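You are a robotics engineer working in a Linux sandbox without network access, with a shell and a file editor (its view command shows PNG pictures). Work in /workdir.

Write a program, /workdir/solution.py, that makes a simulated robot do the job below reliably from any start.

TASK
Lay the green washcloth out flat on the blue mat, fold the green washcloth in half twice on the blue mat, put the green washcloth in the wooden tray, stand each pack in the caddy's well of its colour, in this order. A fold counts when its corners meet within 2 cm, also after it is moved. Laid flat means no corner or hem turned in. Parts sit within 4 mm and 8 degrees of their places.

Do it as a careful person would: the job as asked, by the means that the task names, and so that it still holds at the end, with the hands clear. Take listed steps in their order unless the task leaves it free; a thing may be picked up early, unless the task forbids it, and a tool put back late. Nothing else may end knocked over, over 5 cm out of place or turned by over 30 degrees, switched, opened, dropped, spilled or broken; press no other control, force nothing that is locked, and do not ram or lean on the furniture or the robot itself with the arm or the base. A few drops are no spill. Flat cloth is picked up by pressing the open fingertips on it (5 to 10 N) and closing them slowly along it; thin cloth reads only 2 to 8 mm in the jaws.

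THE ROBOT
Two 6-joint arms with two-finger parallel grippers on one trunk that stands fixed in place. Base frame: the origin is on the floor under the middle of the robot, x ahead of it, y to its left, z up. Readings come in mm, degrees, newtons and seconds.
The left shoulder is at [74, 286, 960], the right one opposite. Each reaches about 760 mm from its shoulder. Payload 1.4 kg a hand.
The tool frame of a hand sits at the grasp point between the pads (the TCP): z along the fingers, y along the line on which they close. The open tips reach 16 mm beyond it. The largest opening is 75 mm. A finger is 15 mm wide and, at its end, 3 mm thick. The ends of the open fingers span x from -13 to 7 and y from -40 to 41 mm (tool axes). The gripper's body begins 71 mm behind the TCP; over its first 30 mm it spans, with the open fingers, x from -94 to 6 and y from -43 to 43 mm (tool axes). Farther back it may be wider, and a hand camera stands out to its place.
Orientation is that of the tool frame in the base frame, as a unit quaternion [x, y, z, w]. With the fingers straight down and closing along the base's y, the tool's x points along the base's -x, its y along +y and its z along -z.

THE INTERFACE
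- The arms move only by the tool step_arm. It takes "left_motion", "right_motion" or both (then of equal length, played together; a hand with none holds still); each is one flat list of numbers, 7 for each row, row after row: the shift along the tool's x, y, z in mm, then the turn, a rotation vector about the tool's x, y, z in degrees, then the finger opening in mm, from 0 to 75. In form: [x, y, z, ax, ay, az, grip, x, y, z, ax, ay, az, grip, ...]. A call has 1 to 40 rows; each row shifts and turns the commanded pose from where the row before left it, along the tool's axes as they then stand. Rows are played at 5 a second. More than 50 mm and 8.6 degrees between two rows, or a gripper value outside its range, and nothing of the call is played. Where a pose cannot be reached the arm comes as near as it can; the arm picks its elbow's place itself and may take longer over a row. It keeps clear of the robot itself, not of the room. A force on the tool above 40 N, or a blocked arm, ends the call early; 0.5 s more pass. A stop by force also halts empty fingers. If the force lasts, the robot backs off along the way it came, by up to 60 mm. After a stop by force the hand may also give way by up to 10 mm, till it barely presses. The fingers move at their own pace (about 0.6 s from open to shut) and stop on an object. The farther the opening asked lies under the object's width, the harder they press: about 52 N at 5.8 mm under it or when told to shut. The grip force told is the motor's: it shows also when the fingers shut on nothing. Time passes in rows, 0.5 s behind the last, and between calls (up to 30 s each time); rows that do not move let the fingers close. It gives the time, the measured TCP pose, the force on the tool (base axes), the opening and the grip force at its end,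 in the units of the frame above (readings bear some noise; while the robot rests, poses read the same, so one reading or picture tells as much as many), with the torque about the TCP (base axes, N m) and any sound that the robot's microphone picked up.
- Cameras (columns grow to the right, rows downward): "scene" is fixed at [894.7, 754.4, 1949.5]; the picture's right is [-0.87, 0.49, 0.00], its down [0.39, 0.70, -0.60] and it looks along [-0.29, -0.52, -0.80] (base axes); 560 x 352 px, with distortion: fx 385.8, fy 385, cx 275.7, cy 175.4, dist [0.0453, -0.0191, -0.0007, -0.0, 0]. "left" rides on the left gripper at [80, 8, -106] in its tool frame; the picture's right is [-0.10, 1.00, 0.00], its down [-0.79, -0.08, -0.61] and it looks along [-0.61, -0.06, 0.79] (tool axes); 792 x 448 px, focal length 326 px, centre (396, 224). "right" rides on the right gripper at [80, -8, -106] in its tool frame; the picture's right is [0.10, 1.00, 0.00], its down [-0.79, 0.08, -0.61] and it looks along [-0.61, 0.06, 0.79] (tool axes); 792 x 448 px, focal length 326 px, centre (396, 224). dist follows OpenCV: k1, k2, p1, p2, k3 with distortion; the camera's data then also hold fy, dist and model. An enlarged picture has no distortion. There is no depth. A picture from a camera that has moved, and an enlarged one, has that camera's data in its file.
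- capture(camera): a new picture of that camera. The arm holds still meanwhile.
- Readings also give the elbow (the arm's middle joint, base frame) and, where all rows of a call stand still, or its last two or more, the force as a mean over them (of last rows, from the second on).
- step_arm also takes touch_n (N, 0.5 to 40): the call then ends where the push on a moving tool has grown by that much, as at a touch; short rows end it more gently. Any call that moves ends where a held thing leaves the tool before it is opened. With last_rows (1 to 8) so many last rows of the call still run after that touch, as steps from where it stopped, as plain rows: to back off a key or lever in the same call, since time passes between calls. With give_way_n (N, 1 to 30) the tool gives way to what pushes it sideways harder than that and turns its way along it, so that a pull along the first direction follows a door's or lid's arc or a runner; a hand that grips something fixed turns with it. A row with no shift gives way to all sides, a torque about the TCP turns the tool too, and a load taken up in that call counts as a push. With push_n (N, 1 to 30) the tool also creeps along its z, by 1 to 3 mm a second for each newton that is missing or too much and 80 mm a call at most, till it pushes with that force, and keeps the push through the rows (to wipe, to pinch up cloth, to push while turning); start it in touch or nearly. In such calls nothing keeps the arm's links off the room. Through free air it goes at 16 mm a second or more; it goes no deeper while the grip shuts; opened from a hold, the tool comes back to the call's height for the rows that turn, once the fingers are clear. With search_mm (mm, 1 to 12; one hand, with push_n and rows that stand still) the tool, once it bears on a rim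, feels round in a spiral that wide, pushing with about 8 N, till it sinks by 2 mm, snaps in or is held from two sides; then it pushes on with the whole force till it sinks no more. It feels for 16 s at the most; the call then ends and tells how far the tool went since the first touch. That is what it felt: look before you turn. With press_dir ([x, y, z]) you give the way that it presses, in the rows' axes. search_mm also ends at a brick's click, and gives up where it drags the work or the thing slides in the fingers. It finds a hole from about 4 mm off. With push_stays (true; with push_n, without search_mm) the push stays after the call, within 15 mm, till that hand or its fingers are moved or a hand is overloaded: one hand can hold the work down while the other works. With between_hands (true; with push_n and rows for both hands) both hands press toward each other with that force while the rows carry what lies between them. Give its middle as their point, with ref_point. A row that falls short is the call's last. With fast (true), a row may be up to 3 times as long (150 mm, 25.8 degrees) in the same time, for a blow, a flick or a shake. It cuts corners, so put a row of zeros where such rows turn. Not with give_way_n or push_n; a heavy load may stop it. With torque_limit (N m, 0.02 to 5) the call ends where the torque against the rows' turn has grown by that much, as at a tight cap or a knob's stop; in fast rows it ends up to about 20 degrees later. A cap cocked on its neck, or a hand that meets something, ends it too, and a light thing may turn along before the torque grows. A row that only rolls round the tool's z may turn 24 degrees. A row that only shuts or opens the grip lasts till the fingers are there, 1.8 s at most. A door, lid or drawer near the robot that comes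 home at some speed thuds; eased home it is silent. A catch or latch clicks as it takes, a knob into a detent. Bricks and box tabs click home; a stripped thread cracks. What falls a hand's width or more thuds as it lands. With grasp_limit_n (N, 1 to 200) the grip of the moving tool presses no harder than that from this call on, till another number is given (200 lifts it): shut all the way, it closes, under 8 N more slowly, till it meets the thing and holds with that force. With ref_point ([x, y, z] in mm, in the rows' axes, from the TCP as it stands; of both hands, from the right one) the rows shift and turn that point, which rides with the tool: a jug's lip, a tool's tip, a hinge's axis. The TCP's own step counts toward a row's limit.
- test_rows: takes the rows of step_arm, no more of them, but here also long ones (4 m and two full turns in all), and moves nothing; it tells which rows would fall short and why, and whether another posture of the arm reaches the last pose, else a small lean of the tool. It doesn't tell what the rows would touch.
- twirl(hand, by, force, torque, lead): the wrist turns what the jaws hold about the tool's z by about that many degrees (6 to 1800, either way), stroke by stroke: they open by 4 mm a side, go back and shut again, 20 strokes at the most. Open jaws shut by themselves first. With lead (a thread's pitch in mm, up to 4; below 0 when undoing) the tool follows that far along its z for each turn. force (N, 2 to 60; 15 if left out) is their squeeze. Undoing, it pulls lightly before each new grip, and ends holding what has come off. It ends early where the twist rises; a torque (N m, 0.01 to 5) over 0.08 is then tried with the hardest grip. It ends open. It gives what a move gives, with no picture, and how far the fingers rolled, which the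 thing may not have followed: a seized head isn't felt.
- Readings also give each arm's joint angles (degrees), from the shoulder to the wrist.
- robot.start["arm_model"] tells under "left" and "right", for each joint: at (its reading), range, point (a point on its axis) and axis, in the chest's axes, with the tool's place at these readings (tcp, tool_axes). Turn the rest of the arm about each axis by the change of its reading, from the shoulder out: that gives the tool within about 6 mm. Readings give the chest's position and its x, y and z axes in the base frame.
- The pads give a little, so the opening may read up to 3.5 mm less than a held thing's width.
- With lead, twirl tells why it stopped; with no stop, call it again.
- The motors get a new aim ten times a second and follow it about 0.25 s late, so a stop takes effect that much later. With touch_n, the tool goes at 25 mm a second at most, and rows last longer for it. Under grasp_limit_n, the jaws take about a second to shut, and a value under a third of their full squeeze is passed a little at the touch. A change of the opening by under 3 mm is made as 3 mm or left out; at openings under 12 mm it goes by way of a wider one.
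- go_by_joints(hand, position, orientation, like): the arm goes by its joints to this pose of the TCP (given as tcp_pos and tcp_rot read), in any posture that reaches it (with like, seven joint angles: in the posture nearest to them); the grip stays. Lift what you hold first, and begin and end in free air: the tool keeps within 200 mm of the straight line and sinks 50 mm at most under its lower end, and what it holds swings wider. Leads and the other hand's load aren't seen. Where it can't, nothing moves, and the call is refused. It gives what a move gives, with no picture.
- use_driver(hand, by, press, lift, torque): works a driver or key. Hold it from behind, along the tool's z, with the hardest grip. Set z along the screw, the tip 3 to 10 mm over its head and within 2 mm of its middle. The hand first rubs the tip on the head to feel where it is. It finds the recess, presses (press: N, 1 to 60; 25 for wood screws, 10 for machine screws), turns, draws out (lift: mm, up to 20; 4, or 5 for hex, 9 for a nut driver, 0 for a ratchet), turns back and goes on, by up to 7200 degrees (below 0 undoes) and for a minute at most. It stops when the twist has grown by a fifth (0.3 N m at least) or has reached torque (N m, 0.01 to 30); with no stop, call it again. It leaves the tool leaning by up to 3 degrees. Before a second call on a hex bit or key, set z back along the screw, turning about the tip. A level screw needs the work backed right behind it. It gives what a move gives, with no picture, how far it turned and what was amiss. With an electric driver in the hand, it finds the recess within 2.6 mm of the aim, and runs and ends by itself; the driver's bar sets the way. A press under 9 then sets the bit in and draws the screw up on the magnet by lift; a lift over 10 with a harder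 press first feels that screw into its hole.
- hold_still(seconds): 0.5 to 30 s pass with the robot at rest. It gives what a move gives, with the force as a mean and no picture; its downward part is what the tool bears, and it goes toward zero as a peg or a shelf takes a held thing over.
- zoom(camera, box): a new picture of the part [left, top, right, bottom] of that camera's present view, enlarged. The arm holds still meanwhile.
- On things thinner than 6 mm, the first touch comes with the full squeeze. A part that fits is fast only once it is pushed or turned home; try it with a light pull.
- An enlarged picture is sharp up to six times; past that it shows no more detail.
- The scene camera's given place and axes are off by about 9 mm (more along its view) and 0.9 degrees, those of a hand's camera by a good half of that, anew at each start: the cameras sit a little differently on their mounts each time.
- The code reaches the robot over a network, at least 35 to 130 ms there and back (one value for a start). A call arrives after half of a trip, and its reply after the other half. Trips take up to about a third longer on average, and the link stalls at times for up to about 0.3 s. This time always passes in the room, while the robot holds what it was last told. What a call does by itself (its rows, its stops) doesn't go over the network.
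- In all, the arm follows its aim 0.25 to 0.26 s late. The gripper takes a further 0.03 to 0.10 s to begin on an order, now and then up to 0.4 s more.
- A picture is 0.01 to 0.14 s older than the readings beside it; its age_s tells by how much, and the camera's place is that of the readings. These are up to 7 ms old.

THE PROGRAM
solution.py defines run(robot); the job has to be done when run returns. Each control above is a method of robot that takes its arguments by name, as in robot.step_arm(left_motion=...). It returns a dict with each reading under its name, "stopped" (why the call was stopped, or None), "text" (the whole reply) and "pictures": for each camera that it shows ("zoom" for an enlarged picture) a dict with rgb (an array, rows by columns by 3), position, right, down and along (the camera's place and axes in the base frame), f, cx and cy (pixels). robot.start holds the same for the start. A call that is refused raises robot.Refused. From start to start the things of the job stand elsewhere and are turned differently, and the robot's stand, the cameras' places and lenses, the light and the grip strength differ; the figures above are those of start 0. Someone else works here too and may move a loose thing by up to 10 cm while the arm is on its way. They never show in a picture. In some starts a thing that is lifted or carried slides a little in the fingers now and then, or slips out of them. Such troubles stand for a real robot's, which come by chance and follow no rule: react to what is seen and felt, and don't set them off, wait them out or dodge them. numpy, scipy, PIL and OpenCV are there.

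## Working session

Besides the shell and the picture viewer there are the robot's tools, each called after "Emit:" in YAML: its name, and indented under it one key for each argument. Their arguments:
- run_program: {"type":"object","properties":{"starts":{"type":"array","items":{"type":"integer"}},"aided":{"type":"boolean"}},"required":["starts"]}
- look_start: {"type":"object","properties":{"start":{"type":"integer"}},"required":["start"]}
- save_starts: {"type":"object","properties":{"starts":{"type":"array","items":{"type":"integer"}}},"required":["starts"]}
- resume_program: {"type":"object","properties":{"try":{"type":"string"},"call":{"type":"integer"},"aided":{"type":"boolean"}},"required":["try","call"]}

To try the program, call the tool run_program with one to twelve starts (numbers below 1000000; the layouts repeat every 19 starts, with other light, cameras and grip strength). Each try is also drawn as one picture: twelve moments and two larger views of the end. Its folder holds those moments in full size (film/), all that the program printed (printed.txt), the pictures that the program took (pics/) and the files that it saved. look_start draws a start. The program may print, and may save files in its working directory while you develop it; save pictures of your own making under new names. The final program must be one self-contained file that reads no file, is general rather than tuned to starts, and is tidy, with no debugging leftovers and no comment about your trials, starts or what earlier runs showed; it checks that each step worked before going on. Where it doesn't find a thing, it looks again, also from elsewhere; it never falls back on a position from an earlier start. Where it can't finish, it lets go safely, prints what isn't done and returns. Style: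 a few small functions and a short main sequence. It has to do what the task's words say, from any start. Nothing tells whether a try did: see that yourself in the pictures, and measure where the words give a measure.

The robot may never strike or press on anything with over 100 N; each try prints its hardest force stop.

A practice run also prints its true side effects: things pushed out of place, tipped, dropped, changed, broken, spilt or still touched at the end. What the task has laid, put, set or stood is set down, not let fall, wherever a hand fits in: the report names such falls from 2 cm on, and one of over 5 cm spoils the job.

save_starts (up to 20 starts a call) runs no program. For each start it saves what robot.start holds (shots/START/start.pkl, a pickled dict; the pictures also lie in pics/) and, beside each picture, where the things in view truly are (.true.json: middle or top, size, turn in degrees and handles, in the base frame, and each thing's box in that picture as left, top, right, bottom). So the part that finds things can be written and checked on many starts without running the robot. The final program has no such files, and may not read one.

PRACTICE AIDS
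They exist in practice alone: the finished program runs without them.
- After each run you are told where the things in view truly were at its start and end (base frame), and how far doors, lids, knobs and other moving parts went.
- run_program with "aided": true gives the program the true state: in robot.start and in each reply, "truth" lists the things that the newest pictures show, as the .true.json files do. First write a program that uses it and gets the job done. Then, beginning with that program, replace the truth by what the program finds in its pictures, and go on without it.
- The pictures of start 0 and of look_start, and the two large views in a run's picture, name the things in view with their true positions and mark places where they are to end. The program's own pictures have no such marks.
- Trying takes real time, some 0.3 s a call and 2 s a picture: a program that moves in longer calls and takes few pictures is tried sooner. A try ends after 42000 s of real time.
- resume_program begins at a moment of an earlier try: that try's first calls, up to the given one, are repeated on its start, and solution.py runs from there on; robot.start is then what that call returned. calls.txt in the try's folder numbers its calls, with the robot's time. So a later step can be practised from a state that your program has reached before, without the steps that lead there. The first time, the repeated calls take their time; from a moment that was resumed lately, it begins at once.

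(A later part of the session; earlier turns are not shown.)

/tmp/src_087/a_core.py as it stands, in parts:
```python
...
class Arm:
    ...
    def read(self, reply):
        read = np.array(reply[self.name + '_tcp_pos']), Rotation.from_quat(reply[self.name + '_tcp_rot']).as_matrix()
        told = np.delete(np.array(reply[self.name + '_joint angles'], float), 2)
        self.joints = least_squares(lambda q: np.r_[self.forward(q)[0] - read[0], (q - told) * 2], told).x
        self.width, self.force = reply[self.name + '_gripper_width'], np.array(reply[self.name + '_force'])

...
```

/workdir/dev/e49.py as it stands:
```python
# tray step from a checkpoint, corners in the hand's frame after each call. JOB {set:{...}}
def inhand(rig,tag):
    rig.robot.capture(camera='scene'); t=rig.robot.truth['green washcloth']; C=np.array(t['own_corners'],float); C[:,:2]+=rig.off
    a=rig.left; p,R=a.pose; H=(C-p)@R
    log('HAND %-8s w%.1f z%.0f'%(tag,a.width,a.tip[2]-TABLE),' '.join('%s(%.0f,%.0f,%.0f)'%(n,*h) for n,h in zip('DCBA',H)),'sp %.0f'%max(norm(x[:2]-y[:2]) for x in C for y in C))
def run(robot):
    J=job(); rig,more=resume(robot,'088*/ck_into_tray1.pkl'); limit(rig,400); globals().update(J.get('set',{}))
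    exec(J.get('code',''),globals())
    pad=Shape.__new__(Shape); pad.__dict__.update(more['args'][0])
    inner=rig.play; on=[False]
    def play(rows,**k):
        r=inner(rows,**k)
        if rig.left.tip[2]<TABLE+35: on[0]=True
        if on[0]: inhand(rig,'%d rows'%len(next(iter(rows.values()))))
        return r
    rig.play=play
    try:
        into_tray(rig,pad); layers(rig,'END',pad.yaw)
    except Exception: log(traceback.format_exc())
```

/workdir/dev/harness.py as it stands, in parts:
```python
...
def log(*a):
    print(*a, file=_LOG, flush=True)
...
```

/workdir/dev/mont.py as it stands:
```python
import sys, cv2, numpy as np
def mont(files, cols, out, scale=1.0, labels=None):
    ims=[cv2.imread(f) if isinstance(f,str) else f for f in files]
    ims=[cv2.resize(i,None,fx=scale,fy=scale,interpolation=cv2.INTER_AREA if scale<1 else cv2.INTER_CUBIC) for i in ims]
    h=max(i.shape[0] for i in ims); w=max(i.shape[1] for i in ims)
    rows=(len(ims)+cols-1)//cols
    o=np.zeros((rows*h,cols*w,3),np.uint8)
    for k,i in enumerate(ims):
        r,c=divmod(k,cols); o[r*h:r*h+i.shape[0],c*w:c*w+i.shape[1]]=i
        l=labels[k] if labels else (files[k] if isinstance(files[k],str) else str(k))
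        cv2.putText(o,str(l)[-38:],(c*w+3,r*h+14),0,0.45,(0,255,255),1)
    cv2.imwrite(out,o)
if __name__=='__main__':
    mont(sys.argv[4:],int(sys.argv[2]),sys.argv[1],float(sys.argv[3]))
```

```bash
cd /workdir && cat dev/harness.py dev/e51.py dev/e48.py dev/story.py; python3 dev/story.py '092*'; ls runs/092_start30 runs/092_start30/glob 2>/dev/null | head -60
```

```text
# ---------------------------------------------------------------- dev harness
import pickle, time, traceback
np.set_printoptions(suppress=True, linewidth=220, precision=1)
_LOG = open('log.txt', 'w')
def log(*a):
    print(*a, file=_LOG, flush=True)
class Spy:
    def __init__(s, robot, n=0):
        s.r, s.n, s.start, s.Refused, s.truth, s.t0, s.clock, s.pics = robot, n, robot.start, robot.Refused, {}, time.time(), 0, []
        s.note(robot.start)
    def note(s, rep):
        for t in rep.get('truth') or []: s.truth[t['name']] = t
        s.clock = rep.get('clock', s.clock)
    def __getattr__(s, name):
        f = getattr(s.r, name)
        def g(**k):
            s.n += 1; t = time.time(); rep = f(**k); s.note(rep)
            o = {a: b for a, b in k.items() if 'motion' not in a}
            hs = [a[:-7] for a in k if 'motion' in a]
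            extra = [l for l in rep['text'].split('\n') if not l.startswith(('left_', 'right_', 'chest', 'clock', 'left joints allow', 'right joints allow', 'taken')) and 'times; it has' not in l]
            log(f'  #{s.n} t={s.clock} rt={time.time()-t:.1f} {name}', len(k[hs[0]+'_motion'])//7 if hs else '', o or '',
                *([f"{h[0]}:{rep[h+'_tcp_pos']} F{rep[h+'_force']} w{rep[h+'_gripper_width']}" for h in hs] if name == 'step_arm' else []), *extra)
            return rep
        return g
def _plain(o):
    return {k: v.__dict__ if isinstance(v, (Block, Shape)) else v for k, v in o.__dict__.items() if k not in ('robot', 'left', 'right', 'arms', 'reply', 'play', 'look')}
def save(rig, tag, **more):
    pickle.dump(dict(rig=_plain(rig), arms=[a.__dict__ for a in rig.arms], n=rig.robot.n, truth=rig.robot.truth, more=more), open(f'ck_{tag}.pkl', 'wb'))
    log('CHECKPOINT', tag, rig.robot.n)
def load(robot, path, fresh=None):
    d = pickle.load(open(path, 'rb')); rig = Rig.__new__(Rig); rig.__dict__.update(d['rig'])
    rig.robot = Spy(robot, d['n']); rig.robot.truth = d['truth']
    rig.left, rig.right = rig.arms = Arm('left'), Arm('right')
    for a, s in zip(rig.arms, d['arms']): a.__dict__.update(s); a.errors = np.r_[a.errors, 0, 0][:17]; a.lag, a.droop = JOINT_LAG, np.zeros(6); a.lens = getattr(a, 'lens', None) or dict(f=326, cx=396, cy=224)
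    if getattr(rig, 'wall', None) is None: rig.wall = Block([0, rig.mat[1] - 1540], 3000, (4000, 2000))
    elif isinstance(rig.wall, dict): w = rig.wall; rig.wall = Block([0, 0], 0); rig.wall.__dict__.update(w)
    if isinstance(getattr(rig, 'tray', None), dict): w = rig.tray; rig.tray = Shape.__new__(Shape); rig.tray.__dict__.update(w)
    if fresh:
        rig.robot.n = fresh
        for a in rig.arms: a.read(robot.start); a.forget_command(); a.stopped = True; a.grip = 0.0 if a.width < 15 else min(75.0, a.width)
    return rig, d['more']
def dump_view(v):
    return dict(rgb=v.rgb, focal=v.focal, centre=v.centre, place=v.place, axes=v.axes, arm=getattr(getattr(v, 'arm', None), 'name', None),
                joints=getattr(v, 'joints', None), way=getattr(v, 'way', None), width=getattr(v, 'width', None))
def scene_zoom(rig, point, radius, name=None):
    s = pickle.load(open(rig.start_file, 'rb'))['pictures']['scene'] if hasattr(rig, 'start_file') else rig.scene
    v = View(s); c = v.pixels(np.array(point, float)); r = radius * s['f'] / norm(np.array(point) - v.place)
    box = [int(max(0, c[0]-1.6*r)), int(max(0, c[1]-r)), int(min(560, c[0]+1.6*r)), int(min(352, c[1]+r))]
    p = rig.robot.zoom(camera='scene', box=box)['pictures']['zoom']
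    if name: cv2.imwrite(f'z_{name}.png', p['rgb'][..., ::-1])
    return p
def start(robot):
    rig = Rig(Spy(robot)); rig.scene = robot.start['pictures']['scene']
    return rig
def tilt_for(a, p, zs, yaw, least=0):
    for t in range(least, 90, 2):
        if all(a.reaches(tip_pose(p, z, facing(yaw, t))) for z in zs): return facing(yaw, t)
def cloth_truth(rig, tag=''):
    rig.robot.capture(camera='scene'); t = rig.robot.truth['green washcloth']
    log('CLOTH', tag, t['own_corners'], t['lies_open'], t['top_z']); return np.array(t['own_corners'])
def _brief(x):
    if isinstance(x, (Arm, Pack)): return x.name
    if isinstance(x, Shape): return 'S(%s %s yaw %.1f a %.2f u %d)' % (_brief(x.centre), _brief(x.size), x.yaw, x.area / CLOTH ** 2, len(x.unseen))
    if isinstance(x, np.ndarray): return str(x.round(2 if x.size and np.abs(x).max() <= 1.5 else 1).tolist()) if x.size <= 8 else ('R(%.0f,%.0f)' % (yaw_of(x), tilt_of(x)) if x.shape == (3, 3) else f'<{x.shape}>')
    if isinstance(x, (tuple, list)): return '(' + ' '.join(map(_brief, x[:8])) + ')'
    if isinstance(x, dict): return '{' + ' '.join(_brief(k) + ':' + _brief(v) for k, v in x.items()) + '}'
    if isinstance(x, (float, np.floating)): return '%.2f' % x
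    return str(x) if isinstance(x, (int, str, bool, np.bool_, np.integer, type(None))) else '.'
def trace(*names):
    def wrapped(name, f):
        def g(*a, **k):
            r = f(*a, **k); log(name, _brief([x for x in a if _brief(x).strip('(). ')]), '->', _brief(r)); return r
        return g
    for name in names: globals()[name] = wrapped(name, globals()[name])
def top_view(view, shape, centre=None, half=200, marks=(), scale=1.0, z=744):
    c = shape.centre if centre is None else centre
    g = level_grid(c - half, c + half, 1 / scale, z)[::-1, ::-1]; px = view.pixels(g).astype(np.float32)
    im = cv2.remap(view.rgb[..., ::-1].copy(), px[..., 0], px[..., 1], cv2.INTER_LINEAR)
    P = lambda p: tuple(int(round(v)) for v in ((c + half - p[:2]) * scale)[::-1])
    if shape is not None:
        for p in shape.outline[::2]: cv2.circle(im, P(p), 0, (0, 0, 255), -1)
        for k, inw, b in shape.corners():
            p = shape.outline[k]; cv2.line(im, P(p), P(p + 22 * inw), (255, 255, 255), 1); cv2.putText(im, '%d' % b, P(p - 12 * inw), 0, .45, (0, 255, 255), 1)
    for m in marks: cv2.circle(im, P(np.array(m)), 3, (255, 0, 255), 1)
    return im

def gaps(rig, tag):
    """true corners, near to far"""
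    if not rig.robot.truth: return
    rig.robot.capture(camera='scene'); t = rig.robot.truth['green washcloth']; C = np.array(t['own_corners'], float); C[:, :2] += rig.off
    log('TRUE', tag, C.round().astype(int).tolist(), 'mid', np.round(np.array(t['centre']) + at(rig.off, 0)), 'open', t['lies_open'], 'top', t['top_z'], 'spread %.0f' % max(norm(a[:2] - b[:2]) for a in C for b in C)); return C
def watch_cloth():
    """draw each outline that see_cloth gives"""
    global see_cloth
    inner, count = see_cloth, [0]
    def seen(rig, *a, **k):
        views, lk = [], rig.look
        def look(*b): views.append(lk(*b)); return views[-1]
        rig.look = look
        try: sh = inner(rig, *a, **k)
        finally: del rig.look
        t = rig.robot.truth.get('green washcloth'); C = np.array(t['own_corners'])[:, :2] + rig.off if t else ()
        pickle.dump((sh.__dict__, C), open('sh_%02d.pkl' % (count[0] + 1), 'wb'))
        count[0] += 1; cv2.imwrite('t_%02d.png' % count[0], top_view(views[0], sh, marks=C, z=sh.levels[-1], half=190 if sh.size.max() > 170 else 95, scale=1 if sh.size.max() > 170 else 2))
        log('SEE', count[0], _brief(sh), 'views', len(views), 'lack %.1f fill %.3f' % (max(norm(sh.outline - c).min() for c in sh.box), sh.area / sh.size.prod()), *([np.round(C).astype(int).tolist(), [c[2] for c in t['own_corners']], t['lies_open'], 'spread %.0f' % max(norm(a - b) for a in C for b in C)] if t else []))
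        return sh
    see_cloth = seen
def layers(rig, tag, yaw=None):
    """true corners from the bottom up, about their middle, in the axes of yaw"""
    C = gaps(rig, tag)
    if C is None: return
    P = (C[:, :2] - C[:, :2].mean(0)) @ turn('z', yaw or 0)[:2, :2]
    log('   ', tag, ' '.join('%s(%.0f,%.0f|%d)' % (n, *p, z) for n, p, z in zip('DCBA', P, C[:, 2]))); return C
def job():
    import json, fcntl
    with open('/workdir/dev/queue.json', 'r+') as f:
        fcntl.flock(f, fcntl.LOCK_EX); q = json.load(f); f.seek(0); f.truncate(); json.dump(q[1:], f)
    log('JOB', q[0]); return q[0]
def limit(rig, seconds):
    inner, t0 = rig.play, time.time()
    def play(*a, **k):
        if time.time() - t0 > seconds: raise RuntimeError('time limit')
        return inner(*a, **k)
    rig.play = play
def resume(robot, *paths):
    """the checkpoint whose joints match the start"""
    import glob, re
    def miss(path):
        d = pickle.load(open(path, 'rb'))
        return sum(norm(a['joints'] - np.delete(np.array(robot.start[a['name'] + '_joint angles'], float), 2)) for a in d['arms'])
    path = min((f for p in paths for f in glob.glob('/workdir/runs/' + p)), key=miss); log('RESUME', path, miss(path))
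    rig, more = load(robot, path)
    rig.scene = pickle.load(open('/workdir/shots/%s/start.pkl' % re.search(r'start(\d+)', path)[1], 'rb'))['pictures']['scene']
    return rig, more
# cloth only, aided, story logging, corners in the hand during the tray step
exec(open('/workdir/dev/e48.py').read()); _run=run
exec(open('/workdir/dev/e49.py').read().split('def run(robot)')[0])
_tp=take_pad
def take_pad(rig,*a):
    r=_tp(rig,*a); inhand(rig,'taken'); inner=rig.play; n=[0]
    def play(rows,**k):
        x=inner(rows,**k); n[0]+=1
        if n[0]<4: inhand(rig,'t%.0f'%tilt_of(rig.left.aim[1]))
        else: rig.play=inner
        return x
    rig.play=play; return r
stand_packs=lambda rig:None
run=_run
# full job, aided, with story logging
exec(open('/workdir/dev/e27.py').read()); trace('pinch_top','spread_out','take_pad','take_flap','stretch','push_clear')
_pinch=pinch
def pinch(rig,spots,*a,**k):
    w={arm:arm.grip for arm in spots}; r=_pinch(rig,spots,*a,**k); log('PINCH',[(arm.name[0],w[arm],arm.width) for arm in spots]); return r
# one line per see: outcome and the action after it
import sys,glob,re
for run in sorted(r for p in sys.argv[1:] for r in glob.glob('runs/'+p)):
    out=[]
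    for l in open(run+'/log.txt'):
        w=l.split()
        if l.startswith('SEE'): out.append('%s:%s'%(w[1],re.search(r' a (\S+)',l)[1].lstrip('0'))+(' sp%s'%w[-1] if w[-2]=='spread' and int(w[-1])<70 else ''))
        elif l.startswith('CYCLE'): out.append("\n  "+l.strip())
        elif l.startswith('PINCH'): out.append('('+' '.join('%s%.0f>%.1f'%p for p in eval(l[6:].replace('np.float64','')))+')')
        elif l.startswith('free_hem'): out.append('h-' if 'None' in l.split('->')[1] else 'h+')
        elif re.match(r'(drag|slide|stretch|spread_out|fold_once|fold_again|into_tray) ',l): out.append(w[0].upper()+('' if 'True' in w[-1] else '!'))
        elif l.startswith('move_pack'): out.append('P+' if 'True' in w[-1] else 'P-')
        elif l.startswith('push_clear'): out.append('PUSH')
        elif l.startswith('VERDICT'): out.append(l.strip())
        elif re.match(r'[<\w>.]*(Error|GiveUp)',l): out.append(l.strip()[:60])
        elif 'stopped in' in l and 'held thing' not in l or 'short' in l: out.append('[STOP %s]'%w[0])
    print(run[5:],' '.join(out))
092_start27 1:.57 (r50>4.2) DRAG 2:.82 (l48>4.2 r48>3.8) SPREAD_OUT 3:.99 (l48>6.1 r48>3.8) h- h+ h+ FOLD_ONCE 4:.50 (l54>4.2) FOLD_AGAIN! 5:.50 (l54>7.7) FOLD_AGAIN 6:.27 sp31 (l75>7.0) INTO_TRAY 7:.31 sp25 VERDICT spread 25 y290/0 t194/0 p191/0 o221/0 g271/0 r210/0
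092_start28 1:.56 (r50>4.2) DRAG 2:.86 (l48>3.9 r48>3.6) SPREAD_OUT 3:.99 (l48>4.5 r48>3.9) h- h+ h+ FOLD_ONCE 4:.52 SLIDE FOLD_AGAIN! 5:.51 (r54>6.6) FOLD_AGAIN 6:.25 sp10 (l75>7.2) INTO_TRAY 7:.29 sp12 VERDICT spread 12 y360/0 t166/0 p226/0 o264/0 g105/0 r208/0
092_start29 1:.52 (l50>4.2) DRAG 2:.78 (l48>4.2 r48>3.8) SPREAD_OUT 3:1.01 (l48>4.8 r48>4.4) h- h- h- h- h- h- h- h- h- h- h- h- SPREAD_OUT FOLD_ONCE! 4:.99 (l48>4.6 r48>3.6) h- h+ h+ FOLD_ONCE 5:.51 SLIDE FOLD_AGAIN! 6:.50 (r54>6.5) FOLD_AGAIN 7:.25 sp14 (l75>8.6) INTO_TRAY 8:.28 sp15 VERDICT spread 15 y215/0 t232/0 p347/0 o266/0 g231/0 r141/0
092_start30 1:.51 (r50>4.3) DRAG 2:.84 (l48>3.9 r48>3.9) SPREAD_OUT 3:.90 (l48>3.9 r48>6.2) SPREAD_OUT 4:.88 (l48>3.9 r48>3.9) SPREAD_OUT 5:.91 (l48>6.6 r48>6.2) SPREAD_OUT 6:.88 (l30>3.1 r30>5.5) (r25>3.9) SPREAD_OUT STRETCH 7:.79 (l48>2.7 r48>6.2) SPREAD_OUT 8:.77 (l48>3.5 r48>3.5) SPREAD_OUT 9:1.01 (l48>4.3 r48>3.1) h- h- h- h- h+ h+ FOLD_ONCE 10:.52 SLIDE FOLD_AGAIN! 11:.52 (l54>6.6) FOLD_AGAIN 12:.26 sp27 (l75>9.8) INTO_TRAY 13:.30 sp42 VERDICT spread 42 y192/0 t193/0 p204/0 o304/0 g188/0 r174/0
092_start38 1:.48 (l50>3.7) DRAG 2:.88 (l48>3.0 r48>3.3) SPREAD_OUT 3:.97 (l48>5.5 r48>4.1) SPREAD_OUT 4:.98 (l48>5.9 r48>3.7) h+ h+ FOLD_ONCE 5:.53 SLIDE FOLD_AGAIN! 6:.51 (r54>7.0) FOLD_AGAIN 7:.26 sp12 (l75>11.1) INTO_TRAY 8:.27 sp16 9:.32 sp16 10:.32 sp16 11:.33 sp16 12:.32 sp16 13:.32 sp16 14:.32 sp16 15:.33 sp16 16:.32 sp16 17:.32 sp16 18:.32 sp16 19:.32 sp16 20:.33 sp16 21:.33 sp16 22:.32 sp16 23:.32 sp16 24:.32 sp16 25:.32 sp16 26:.32 sp16 27:.33 sp16 28:.33 sp16 29:.33 sp16 30:.32 sp16 31:.32 sp16 32:.33 sp16 33:.33 sp16 34:.32 sp16 35:.33 sp16 36:.32 sp16 37:.32 sp16 38:.32 sp16 <run_path>.GiveUp: the washcloth could not be laid flat
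092_start39 1:.54 (r50>4.4) DRAG 2:.84 (l48>4.0 r48>4.0) SPREAD_OUT 3:1.00 (l48>4.2 r48>3.7) h- h+ h+ FOLD_ONCE 4:.51 (l54>6.6) FOLD_AGAIN 5:.26 sp15 (l75>9.5) INTO_TRAY 6:.27 sp13 VERDICT spread 13 y216/0 t174/0 p236/0 o232/0 g82/0 r245/0
092_start43 1:.50 (l50>5.2) DRAG 2:.80 (l48>4.3 r48>3.8) SPREAD_OUT 3:1.00 (l48>4.6 r48>3.8) h+ h+ FOLD_ONCE 4:.51 (l54>6.7) FOLD_AGAIN 5:.25 sp7 (l75>8.4) INTO_TRAY 6:.27 sp16 VERDICT spread 16 y199/0 t154/0 p252/0 o242/0 g114/0 r231/0
092_start44 1:.40 (l50>3.8) DRAG 2:.73 (l30>0.0 r30>0.0) (l35>0.0 r35>3.2) (l39>3.5) SPREAD_OUT STRETCH 3:.62 (l48>3.8 r48>5.1) SPREAD_OUT 4:.99 (l48>3.8 r48>4.8) SPREAD_OUT 5:.97 (l48>3.8 r48>3.8) h- h+ h+ FOLD_ONCE 6:.51 (l54>6.7) FOLD_AGAIN 7:.27 sp26 (l75>7.4) INTO_TRAY 8:.32 sp41 VERDICT spread 41 y266/0 t213/0 p233/0 o101/0 g268/0 r90/0
runs/092_start30:
calls.txt
ck_fold_again1.pkl
ck_fold_again2.pkl
ck_fold_once1.pkl
ck_into_tray1.pkl
ck_lay_flat1.pkl
ck_packs.pkl
film
film.png
log.txt
pics
printed.txt
sh_01.pkl
sh_02.pkl
sh_03.pkl
sh_04.pkl
sh_05.pkl
sh_06.pkl
sh_07.pkl
sh_08.pkl
sh_09.pkl
sh_10.pkl
sh_11.pkl
sh_12.pkl
sh_13.pkl
solution.py
t_01.png
t_02.png
t_03.png
t_04.png
t_05.png
t_06.png
t_07.png
t_08.png
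t_09.png
t_10.png
t_11.png
t_12.png
t_13.png
```

```bash
cd /workdir && cat dev/e27.py; for s in 27 30 44; do echo == $s; grep -E '^(SEE|TRUE|free_hem|realign|take_flap|fold_once|fold_again|   |PINCH|flap_plan)' runs/092_start$s/log.txt | tail -32 | cut -c1-260; done
```

```text
watch_cloth(); trace('take_hem','free_corner','drag','slide','pinch','realign','free_hem','fold_once','fold_again','into_tray','set_down','watch_well')
exec(open('/workdir/dev/e15.py').read().split('def run(robot)')[0].replace("trace('grasp_pack','into_well','next_move')","trace('move_pack')").replace("; pickle.dump(DUMP,open('held.pkl','wb'))","; DUMP.clear()").replace('stocks>8','stocks>14'))
def staged(name):
    f=globals()[name]; n=[0]
    def g(rig,*a,**k):
        n[0]+=1; save(rig,'%s%d'%(name,n[0]),args=[x.__dict__ for x in a]); r=f(rig,*a,**k); layers(rig,name,getattr(a[0],'yaw',0) if a else 0); return r
    globals()[name]=g
for n in ('lay_flat','fold_once','fold_again','into_tray'): staged(n)
def verdict(rig):
    T=rig.robot.truth; c=T['white hair wash caddy']; C=np.array(T['green washcloth']['own_corners'])[:,:2]
    offs=[(n[0],int(norm(np.array(T[m]['centre'][:2])-c['centre'][:2]-turn('z',c['yaw']+90)[:2,:2]@WELLS[n])),T[m].get('tilt')) for n,m in NAMES.items() if m in T]
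    log('VERDICT spread %.0f'%max(norm(a-b) for a in C for b in C),*['%s%d/%s'%o for o in offs])
def run(robot):
    rig=start(robot); limit(rig,2400)
    try:
        views=calibrate(rig); find_wall(rig,views); T=rig.robot.truth
        rig.off=rig.mat[:2]-np.array(T['blue mat']['top'][:2]); see_tray(rig,views); log('MAT',rig.mat,'TRAY',_brief(rig.tray),T['wooden tray']['centre'][:2]+rig.off,T['wooden tray']['yaw'])
        put_cloth_away(rig); save(rig,'packs'); stand_packs(rig); stand_down(rig); verdict(rig); print('done')
    except Exception as e:
        log(traceback.format_exc()); print('EXC',e)
== 27
    lay_flat D(-129,122|744) C(122,131|744) B(131,-128|744) A(-123,-126|744)
PINCH [('l', 48, 6.1), ('r', 48, 3.8)]
free_hem (1.24) -> None
free_hem (1.24) -> ([377.3, 14.3] -0.89)
free_hem (-0.89) -> ([376.5, 14.7] -0.94)
fold_once (S([460.0, 10.9] [257.9, 257.0] yaw 1.2 a 0.99 u 0)) -> True
TRUE fold_once [[367, 143, 751], [369, 143, 745], [373, -115, 744], [367, -103, 749]] mid [430.  19. 748.] open 0.49 top 762.0 spread 258
    fold_once D(1,126|751) C(3,126|745) B(1,-132|744) A(-5,-120|749)
SEE 4 S([431.3, 14.2] [132.5, 265.5] yaw 0.3 a 0.50 u 0) views 2 lack 13.8 fill 0.920 [[367, 143], [369, 143], [373, -115], [367, -103]] [751.0, 745.0, 744.0, 749.0] 0.49 spread 258
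realign (S([431.3, 14.2] [132.5, 265.5] yaw 0.3 a 0.50 u 0) [365.8, -111.4] 100) -> [-1.3, -2.6, 0.9]
PINCH [('l', 54, 4.2)]
take_flap (left S([431.3, 14.2] [132.5, 265.5] yaw 0.3 a 0.50 u 0) ([399.7, -94.2] R(0,22))) -> False
fold_again (S([431.3, 14.2] [132.5, 265.5] yaw 0.3 a 0.50 u 0)) -> False
TRUE fold_again [[363, 135, 751], [364, 133, 745], [370, -114, 744], [367, -112, 753]] mid [428.  12. 748.] open 0.5 top 763.0 spread 249
    fold_again D(-2,125|751) C(-1,123|745) B(3,-125|744) A(0,-123|753)
SEE 5 S([430.1, 6.6] [130.1, 265.1] yaw 0.9 a 0.50 u 0) views 1 lack 11.7 fill 0.936 [[363, 135], [364, 133], [370, -114], [367, -112]] [751.0, 745.0, 744.0, 753.0] 0.5 spread 249
realign (S([430.1, 6.6] [130.1, 265.1] yaw 0.9 a 0.50 u 0) [367.0, -117.1] 100) -> [-2.2, 0.9, 0.6]
PINCH [('l', 54, 7.7)]
take_flap (left S([430.1, 6.6] [130.1, 265.1] yaw 0.9 a 0.50 u 0) ([400.7, -99.5] R(1,22))) -> True
realign (S([430.1, 6.6] [130.1, 265.1] yaw 0.9 a 0.50 u 0) [363.0, 137.8] 100 [0.0, 0.0, 0.0]) -> [1.5, 3.5, -7.6]
realign (S([430.1, 6.6] [130.1, 265.1] yaw 0.9 a 0.50 u 0) [363.0, 137.8] 100 [1.5, 3.5, -7.6]) -> [-0.9, 21.7, -11.4]
realign (S([430.1, 6.6] [130.1, 265.1] yaw 0.9 a 0.50 u 0) [363.0, 137.8] 100 [-0.9, 21.7, -11.4]) -> [8.8, 34.1, -18.3]
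realign (S([430.1, 6.6] [130.1, 265.1] yaw 0.9 a 0.50 u 0) [363.0, 137.8] 100 [8.8, 34.1, -18.3]) -> [17.5, 40.5, -25.3]
fold_again (S([430.1, 6.6] [130.1, 265.1] yaw 0.9 a 0.50 u 0)) -> True
TRUE fold_again [[383, 182, 750], [385, 180, 744], [398, 192, 766], [404, 204, 752]] mid [418. 108. 754.] open 0.28 top 780.0 spread 31
    fold_again D(-10,-7|750) C(-8,-9|744) B(6,2|766) A(12,14|752)
SEE 6 S([422.6, 110.6] [132.7, 146.3] yaw -29.7 a 0.27 u 0) views 2 lack 10.5 fill 0.900 [[383, 182], [385, 180], [398, 192], [404, 204]] [750.0, 744.0, 766.0, 752.0] 0.28 spread 31
realign (S([422.6, 110.6] [132.7, 146.3] yaw -29.7 a 0.27 u 0) [402.6, 201.7] 100) -> [2.8, -2.0, -1.6]
PINCH [('l', 75, 7.0)]
TRUE into_tray [[695, 274, 752], [691, 282, 748], [677, 271, 759], [671, 281, 748]] mid [761. 305. 760.] open 0.27 top 781.0 spread 25
    into_tray D(11,3|752) C(4,8|748) B(-3,-8|759) A(-13,-3|748)
SEE 7 S([776.3, 306.0] [149.4, 150.5] yaw -30.1 a 0.31 u 0) views 2 lack 21.7 fill 0.879 [[695, 274], [691, 282], [677, 271], [671, 281]] [752.0, 748.0, 759.0, 748.0] 0.27 spread 25
== 30
    lay_flat D(-130,128|744) C(-124,-128|748) B(128,-124|744) A(124,124|747)
PINCH [('l', 48, 4.3), ('r', 48, 3.1)]
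free_hem (0.90) -> None
free_hem (0.90) -> None
free_hem (0.90) -> None
free_hem (0.90) -> None
free_hem (0.90) -> ([327.9, -61.2] -3.64)
free_hem (-3.64) -> ([327.1, -59.7] -3.65)
fold_once (S([415.4, -72.3] [262.2, 259.8] yaw 0.9 a 1.01 u 0)) -> True
TRUE fold_once [[328, 73, 748], [311, -173, 760], [315, -190, 745], [323, 68, 744]] mid [381. -60. 747.] open 0.52 top 761.0 spread 263
    fold_once D(11,128|748) C(-10,-117|760) B(-6,-134|745) A(6,123|744)
SEE 10 S([383.2, -63.2] [134.6, 266.8] yaw -3.1 a 0.52 u 0) views 4 lack 9.4 fill 0.934 [[328, 73], [311, -173], [315, -190], [323, 68]] [748.0, 760.0, 745.0, 744.0] 0.52 spread 263
fold_again (S([383.2, -63.2] [134.6, 266.8] yaw -3.1 a 0.52 u 0)) -> False
TRUE fold_again [[396, 75, 748], [285, -144, 758], [283, -161, 745], [389, 72, 744]] mid [394. -68. 747.] open 0.52 top 759.0 spread 262
    fold_again D(52,117|748) C(-48,-107|758) B(-49,-124|745) A(45,114|744)
SEE 11 S([394.3, -71.6] [134.1, 265.6] yaw -25.9 a 0.52 u 0) views 3 lack 10.6 fill 0.935 [[396, 75], [285, -144], [283, -161], [389, 72]] [748.0, 758.0, 745.0, 744.0] 0.52 spread 262
realign (S([394.3, -71.6] [134.1, 265.6] yaw -25.9 a 0.52 u 0) [277.4, -158.8] 100) -> [-0.22, -0.22, 0.25]
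PINCH [('l', 54, 6.6)]
take_flap (left S([394.3, -71.6] [134.1, 265.6] yaw -25.9 a 0.52 u 0) ([315.4, -158.4] R(-26,19))) -> True
realign (S([394.3, -71.6] [134.1, 265.6] yaw -25.9 a 0.52 u 0) [391.9, 76.6] 100 [0.0, 0.0, 0.0]) -> [-4.4, -1.8, -2.4]
realign (S([394.3, -71.6] [134.1, 265.6] yaw -25.9 a 0.52 u 0) [391.9, 76.6] 100 [-4.4, -1.8, -2.4]) -> [0.2, 4.6, -5.9]
realign (S([394.3, -71.6] [134.1, 265.6] yaw -25.9 a 0.52 u 0) [391.9, 76.6] 100 [0.2, 4.6, -5.9]) -> [6.6, 10.7, -9.4]
realign (S([394.3, -71.6] [134.1, 265.6] yaw -25.9 a 0.52 u 0) [391.9, 76.6] 100 [6.6, 10.7, -9.4]) -> [7.0, 11.4, -9.4]
fold_again (S([394.3, -71.6] [134.1, 265.6] yaw -25.9 a 0.52 u 0)) -> True
TRUE fold_again [[396, 79, 747], [402, 88, 750], [409, 86, 755], [385, 74, 744]] mid [419.  -1. 754.] open 0.27 top 773.0 spread 27
    fold_again D(-1,-3|747) C(1,7|750) B(8,9|755) A(-8,-13|744)
SEE 12 S([422.2, -0.5] [135.0, 135.6] yaw -30.8 a 0.26 u 0) views 1 lack 9.7 fill 0.925 [[396, 79], [402, 88], [409, 86], [385, 74]] [747.0, 750.0, 755.0, 744.0] 0.27 spread 27
realign (S([422.2, -0.5] [135.0, 135.6] yaw -30.8 a 0.26 u 0) [400.9, 84.2] 100) -> [-4.4, -2.6, 0.6]
PINCH [('l', 75, 9.8)]
TRUE into_tray [[496, 191, 748], [486, 193, 750], [485, 196, 756], [515, 167, 748]] mid [572. 224. 758.] open 0.28 top 777.0 spread 42
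    into_tray D(-2,4|748) C(-11,1|750) B(-14,3|756) A(27,-7|748)
SEE 13 S([570.4, 225.2] [150.9, 144.5] yaw -17.7 a 0.30 u 0) views 2 lack 16.3 fill 0.888 [[496, 191], [486, 193], [485, 196], [515, 167]] [748.0, 750.0, 756.0, 748.0] 0.28 spread 42
== 44
PINCH [('l', 39, 3.5)]
SEE 3 S([348.7, 54.3] [254.6, 273.8] yaw -38.8 a 0.62 u 0) views 2 lack 163.1 fill 0.570 [[337, 237], [520, 69], [359, -127], [470, 43]] [745.0, 747.0, 745.0, 744.0] 0.62 spread 365
PINCH [('l', 48, 3.8), ('r', 48, 5.1)]
SEE 4 S([452.7, 10.0] [261.4, 265.1] yaw -1.7 a 0.99 u 0) views 5 lack 31.2 fill 0.917 [[586, 131], [578, -111], [326, -117], [370, 112]] [744.0, 744.0, 746.0, 744.0] 0.97 spread 359
PINCH [('l', 48, 3.8), ('r', 48, 4.8)]
SEE 5 S([457.7, 0.4] [260.1, 258.8] yaw 2.1 a 0.97 u 0) views 3 lack 15.9 fill 0.933 [[582, 131], [591, -114], [342, -135], [327, 124]] [744.0, 744.0, 745.0, 744.0] 0.98 spread 358
TRUE lay_flat [[582, 131, 744], [591, -114, 744], [342, -135, 745], [327, 124, 744]] mid [459.   2. 744.] open 0.98 top 753.0 spread 358
    lay_flat D(122,130|744) C(130,-116|744) B(-118,-136|745) A(-134,122|744)
PINCH [('l', 48, 3.8), ('r', 48, 3.8)]
free_hem (2.10) -> None
free_hem (2.10) -> ([371.5, -8.1] 2.39)
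free_hem (2.39) -> ([370.9, -7.8] 2.25)
fold_once (S([457.7, 0.4] [260.1, 258.8] yaw 2.1 a 0.97 u 0)) -> True
TRUE fold_once [[356, 123, 744], [366, -133, 745], [365, -123, 752], [358, 120, 749]] mid [424.  -1. 747.] open 0.52 top 757.0 spread 256
    fold_once D(-1,126|744) C(-0,-130|745) B(-1,-120|752) A(1,123|749)
SEE 6 S([423.9, -0.9] [132.0, 259.0] yaw 1.3 a 0.51 u 0) views 3 lack 5.3 fill 0.953 [[356, 123], [366, -133], [365, -123], [358, 120]] [744.0, 745.0, 752.0, 749.0] 0.52 spread 256
realign (S([423.9, -0.9] [132.0, 259.0] yaw 1.3 a 0.51 u 0) [363.0, -129.6] 100) -> [2.8, -5.7, 0.6]
PINCH [('l', 54, 6.7)]
take_flap (left S([423.9, -0.9] [132.0, 259.0] yaw 1.3 a 0.51 u 0) ([396.5, -111.6] R(2,25))) -> True
realign (S([423.9, -0.9] [132.0, 259.0] yaw 1.3 a 0.51 u 0) [355.2, 124.1] 100 [0.0, 0.0, 0.0]) -> [-4.2, -6.8, -3.2]
realign (S([423.9, -0.9] [132.0, 259.0] yaw 1.3 a 0.51 u 0) [355.2, 124.1] 100 [-4.2, -6.8, -3.2]) -> [-0.9, 8.3, -10.1]
realign (S([423.9, -0.9] [132.0, 259.0] yaw 1.3 a 0.51 u 0) [355.2, 124.1] 100 [-0.9, 8.3, -10.1]) -> [2.0, 18.2, -14.2]
realign (S([423.9, -0.9] [132.0, 259.0] yaw 1.3 a 0.51 u 0) [355.2, 124.1] 100 [2.0, 18.2, -14.2]) -> [2.8, 18.6, -14.4]
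fold_again (S([423.9, -0.9] [132.0, 259.0] yaw 1.3 a 0.51 u 0)) -> True
TRUE fold_again [[356, 140, 744], [359, 148, 767], [369, 163, 753], [358, 141, 749]] mid [408.  76. 753.] open 0.28 top 772.0 spread 26
    fold_again D(-5,-8|744) C(-1,0|767) B(9,15|753) A(-3,-7|749)
SEE 7 S([407.9, 79.3] [133.7, 142.4] yaw -12.5 a 0.27 u 0) views 2 lack 11.8 fill 0.931 [[356, 140], [359, 148], [369, 163], [358, 141]] [744.0, 767.0, 753.0, 749.0] 0.28 spread 26
realign (S([407.9, 79.3] [133.7, 142.4] yaw -12.5 a 0.27 u 0) [363.1, 155.3] 100) -> [1.5, -5.0, 0.6]
PINCH [('l', 75, 7.4)]
TRUE into_tray [[632, 285, 748], [601, 269, 757], [592, 275, 748], [604, 290, 748]] mid [672. 333. 758.] open 0.29 top 777.0 spread 41
    into_tray D(23,10|748) C(-4,-12|757) B(-14,-8|748) A(-5,9|748)
SEE 8 S([675.9, 337.1] [163.2, 137.5] yaw -0.6 a 0.32 u 0) views 2 lack 16.5 fill 0.916 [[632, 285], [601, 269], [592, 275], [604, 290]] [748.0, 757.0, 748.0, 748.0] 0.29 spread 41
```

```bash
cd /workdir && python3 dev/mont.py /tmp/m.png 4 1 runs/092_start27/t_0{4,5,6,7}.png runs/092_start30/t_{10,11,12,13}.png runs/092_start44/t_0{5,6,7,8}.png
```

```text
(no output)
```

View /tmp/m.png

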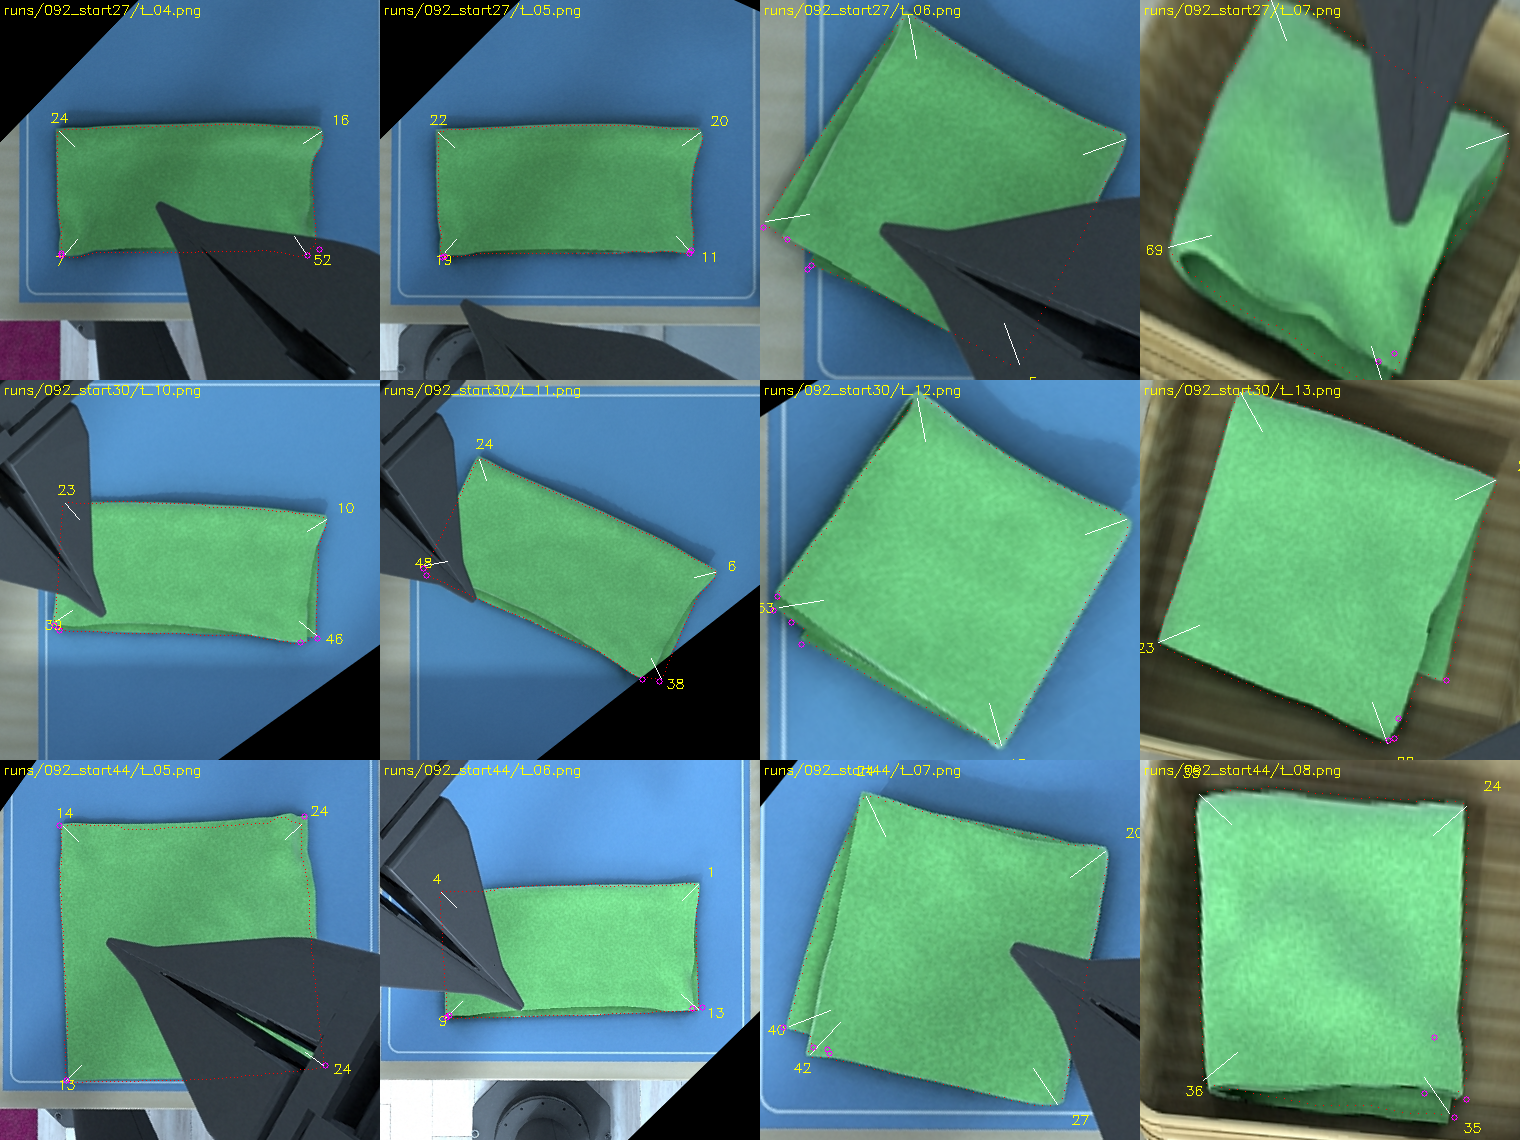

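```bash
cd /workdir && cat > dev/flapstat.py <<'E'
import sys,glob,re
for run in sorted(r for p in sys.argv[1:] for r in glob.glob('runs/'+p)):
    L=open(run+'/log.txt').read().split('\n'); last=None; fits=[]; hand=''; w=''
    for i,l in enumerate(L):
        if re.match(r'    (fold_once|fold_again) ',l):
            if l.split()[0]=='fold_again' and fits and re.match(r'fold_again .*True',[x for x in L[:i] if x.startswith('fold_again')][-1]):
                sp=[x for x in L[:i] if x.startswith('TRUE')][-1].split()[-1]
                print(run[5:],hand,w,'sp',sp,'\n    strip',last,'\n    pad  ',l.split(None,1)[1],'\n    fits',*fits)
            last=l.split(None,1)[1]; fits=[]
        elif l.startswith('realign') and l.count('[')>=5: fits.append(l.split('-> ')[1].replace(' ',''))
        elif l.startswith('take_flap'): hand=l.split()[1]+' '+re.search(r'S\((\[.*?\])',l)[1]+' '+re.search(r'R\(.*?\)',l)[0]
        elif l.startswith('PINCH'): w=l.split()[-1]
E
python3 dev/flapstat.py '092*' '088*'
```

```text
088_start19 (right [521.0, -61.0] R(28,11) 7.5)] sp 18 
    strip D(-35,126|750) C(-39,119|750) B(40,-128|745) A(34,-117|750) 
    pad   D(-2,2|752) C(-9,-6|749) B(9,-5|769) A(2,9|759) 
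    fits [-3.5,-7.0,1.9] [-4.2,-8.3,2.2]
088_start20 (left [401.0, 9.5] R(-8,14) 6.6)] sp 13 
    strip D(23,122|756) C(16,122|744) B(-20,-131|744) A(-19,-114|750) 
    pad   D(4,2|752) C(-7,-6|743) B(2,1|765) A(1,3|759) 
    fits [-2.4,-8.5,-1.7] [-1.1,-4.2,-3.6] [0.4,0.0,-4.9] [2.2,4.4,-6.7]
088_start21 (left [427.3, 6.7] R(1,22) 5.7)] sp 10 
    strip D(4,127|750) C(-0,124|744) B(-1,-132|744) A(-3,-118|750) 
    pad   D(3,3|750) C(-3,-2|744) B(-1,-5|767) A(2,5|760) 
    fits [0.4,-3.9,-2.6] [2.4,4.6,-5.8] [5.2,13.3,-8.9] [7.7,21.9,-10.8]
088_start22 (left [473.5, 72.0] R(-7,11) 6.0)] sp 15 
    strip D(19,124|753) C(15,125|744) B(-18,-131|744) A(-17,-118|753) 
    pad   D(-2,1|750) C(-7,-3|744) B(4,-3|765) A(5,5|756) 
    fits [-4.8,-13.3,2.6] [-5.2,-9.6,1.8] [-4.4,-5.9,0.6] [-3.3,-0.7,-0.8]
088_start23 (left [403.1, 1.8] R(1,25) 7.7)] sp 17 
    strip D(-7,126|744) C(9,-130|745) B(7,-122|751) A(-9,125|753) 
    pad   D(1,-3|744) C(-3,-5|768) B(3,11|758) A(-2,-3|752) 
    fits [-4.8,-14.2,2.5] [-3.7,-11.4,1.6] [-4.2,-10.9,1.7]
088_start24 (left [392.6, 19.5] R(-4,11) 7.9)] sp 22 
    strip D(4,125|757) C(1,125|744) B(-0,-134|744) A(-5,-116|748) 
    pad   D(-3,-1|749) C(-8,-9|744) B(9,5|765) A(3,5|757) 
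    fits [-6.8,-11.8,-0.2] [-5.2,-5.2,-2.6] [-3.9,1.5,-4.7] [-2.4,5.7,-6.1]
088_start26 (left [426.3, 3.2] R(-7,19) 7.2)] sp 9 
    strip D(6,126|751) C(5,122|746) B(-4,-132|744) A(-8,-116|749) 
    pad   D(2,1|750) C(-2,-6|745) B(2,2|766) A(-3,3|761) 
    fits [-4.6,-9.4,1.1] [-6.3,-5.5,0.6] [-5.0,-1.8,-1.1] [-4.8,0.9,-2.1]
092_start27 (left [430.1, 6.6] R(1,22) 7.7)] sp 31 
    strip D(-2,125|751) C(-1,123|745) B(3,-125|744) A(0,-123|753) 
    pad   D(-10,-7|750) C(-8,-9|744) B(6,2|766) A(12,14|752) 
    fits [1.5,3.5,-7.6] [-0.9,21.7,-11.4] [8.8,34.1,-18.3] [17.5,40.5,-25.3]
092_start28 (right [499.3, -122.9] R(28,8) 6.6)] sp 10 
    strip D(-42,115|759) C(-43,120|745) B(45,-122|744) A(40,-113|750) 
    pad   D(-3,-1|752) C(-2,1|745) B(2,-5|767) A(3,5|761) 
    fits [-0.7,-11.4,2.2] [-2.6,-11.4,2.2]
092_start29 (right [418.4, -92.9] R(27,7) 6.5)] sp 14 
    strip D(-58,109|752) C(-62,106|744) B(66,-114|744) A(54,-101|749) 
    pad   D(-2,-0|750) C(-5,-5|744) B(7,2|767) A(0,3|761) 
    fits [-2.2,-5.9,0.6] [-4.8,-5.0,1.8]
092_start30 (left [394.3, -71.6] R(-26,19) 6.6)] sp 27 
    strip D(52,117|748) C(-48,-107|758) B(-49,-124|745) A(45,114|744) 
    pad   D(-1,-3|747) C(1,7|750) B(8,9|755) A(-8,-13|744) 
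    fits [-4.4,-1.8,-2.4] [0.2,4.6,-5.9] [6.6,10.7,-9.4] [7.0,11.4,-9.4]
092_start38 (right [517.5, -63.1] R(27,9) 7.0)] sp 12 
    strip D(-60,108|757) C(-66,107|750) B(68,-113|745) A(57,-102|748) 
    pad   D(1,-0|752) C(-5,-6|746) B(3,3|765) A(1,3|759) 
    fits [-3.1,-9.2,2.7] [-4.8,-8.5,2.6]
092_start39 (left [391.5, -10.3] R(-3,19) 6.6)] sp 15 
    strip D(6,127|749) C(3,124|744) B(-2,-134|744) A(-6,-118|748) 
    pad   D(1,-1|748) C(-8,-5|743) B(5,3|760) A(2,3|754) 
    fits [-0.4,-1.5,-4.4] [4.6,11.2,-9.8] [14.0,25.8,-16.1] [27.3,42.2,-22.0]
092_start43 (left [388.8, 19.2] R(-4,9) 6.7)] sp 7 
    strip D(6,123|751) C(6,126|744) B(-5,-132|744) A(-8,-118|749) 
    pad   D(1,3|749) C(-2,1|744) B(1,-4|769) A(0,0|763) 
    fits [-3.9,-14.0,0.9] [-3.9,-12.7,0.7]
092_start44 (left [423.9, -0.9] R(2,25) 6.7)] sp 26 
    strip D(-1,126|744) C(-0,-130|745) B(-1,-120|752) A(1,123|749) 
    pad   D(-5,-8|744) C(-1,0|767) B(9,15|753) A(-3,-7|749) 
    fits [-4.2,-6.8,-3.2] [-0.9,8.3,-10.1] [2.0,18.2,-14.2] [2.8,18.6,-14.4]
```

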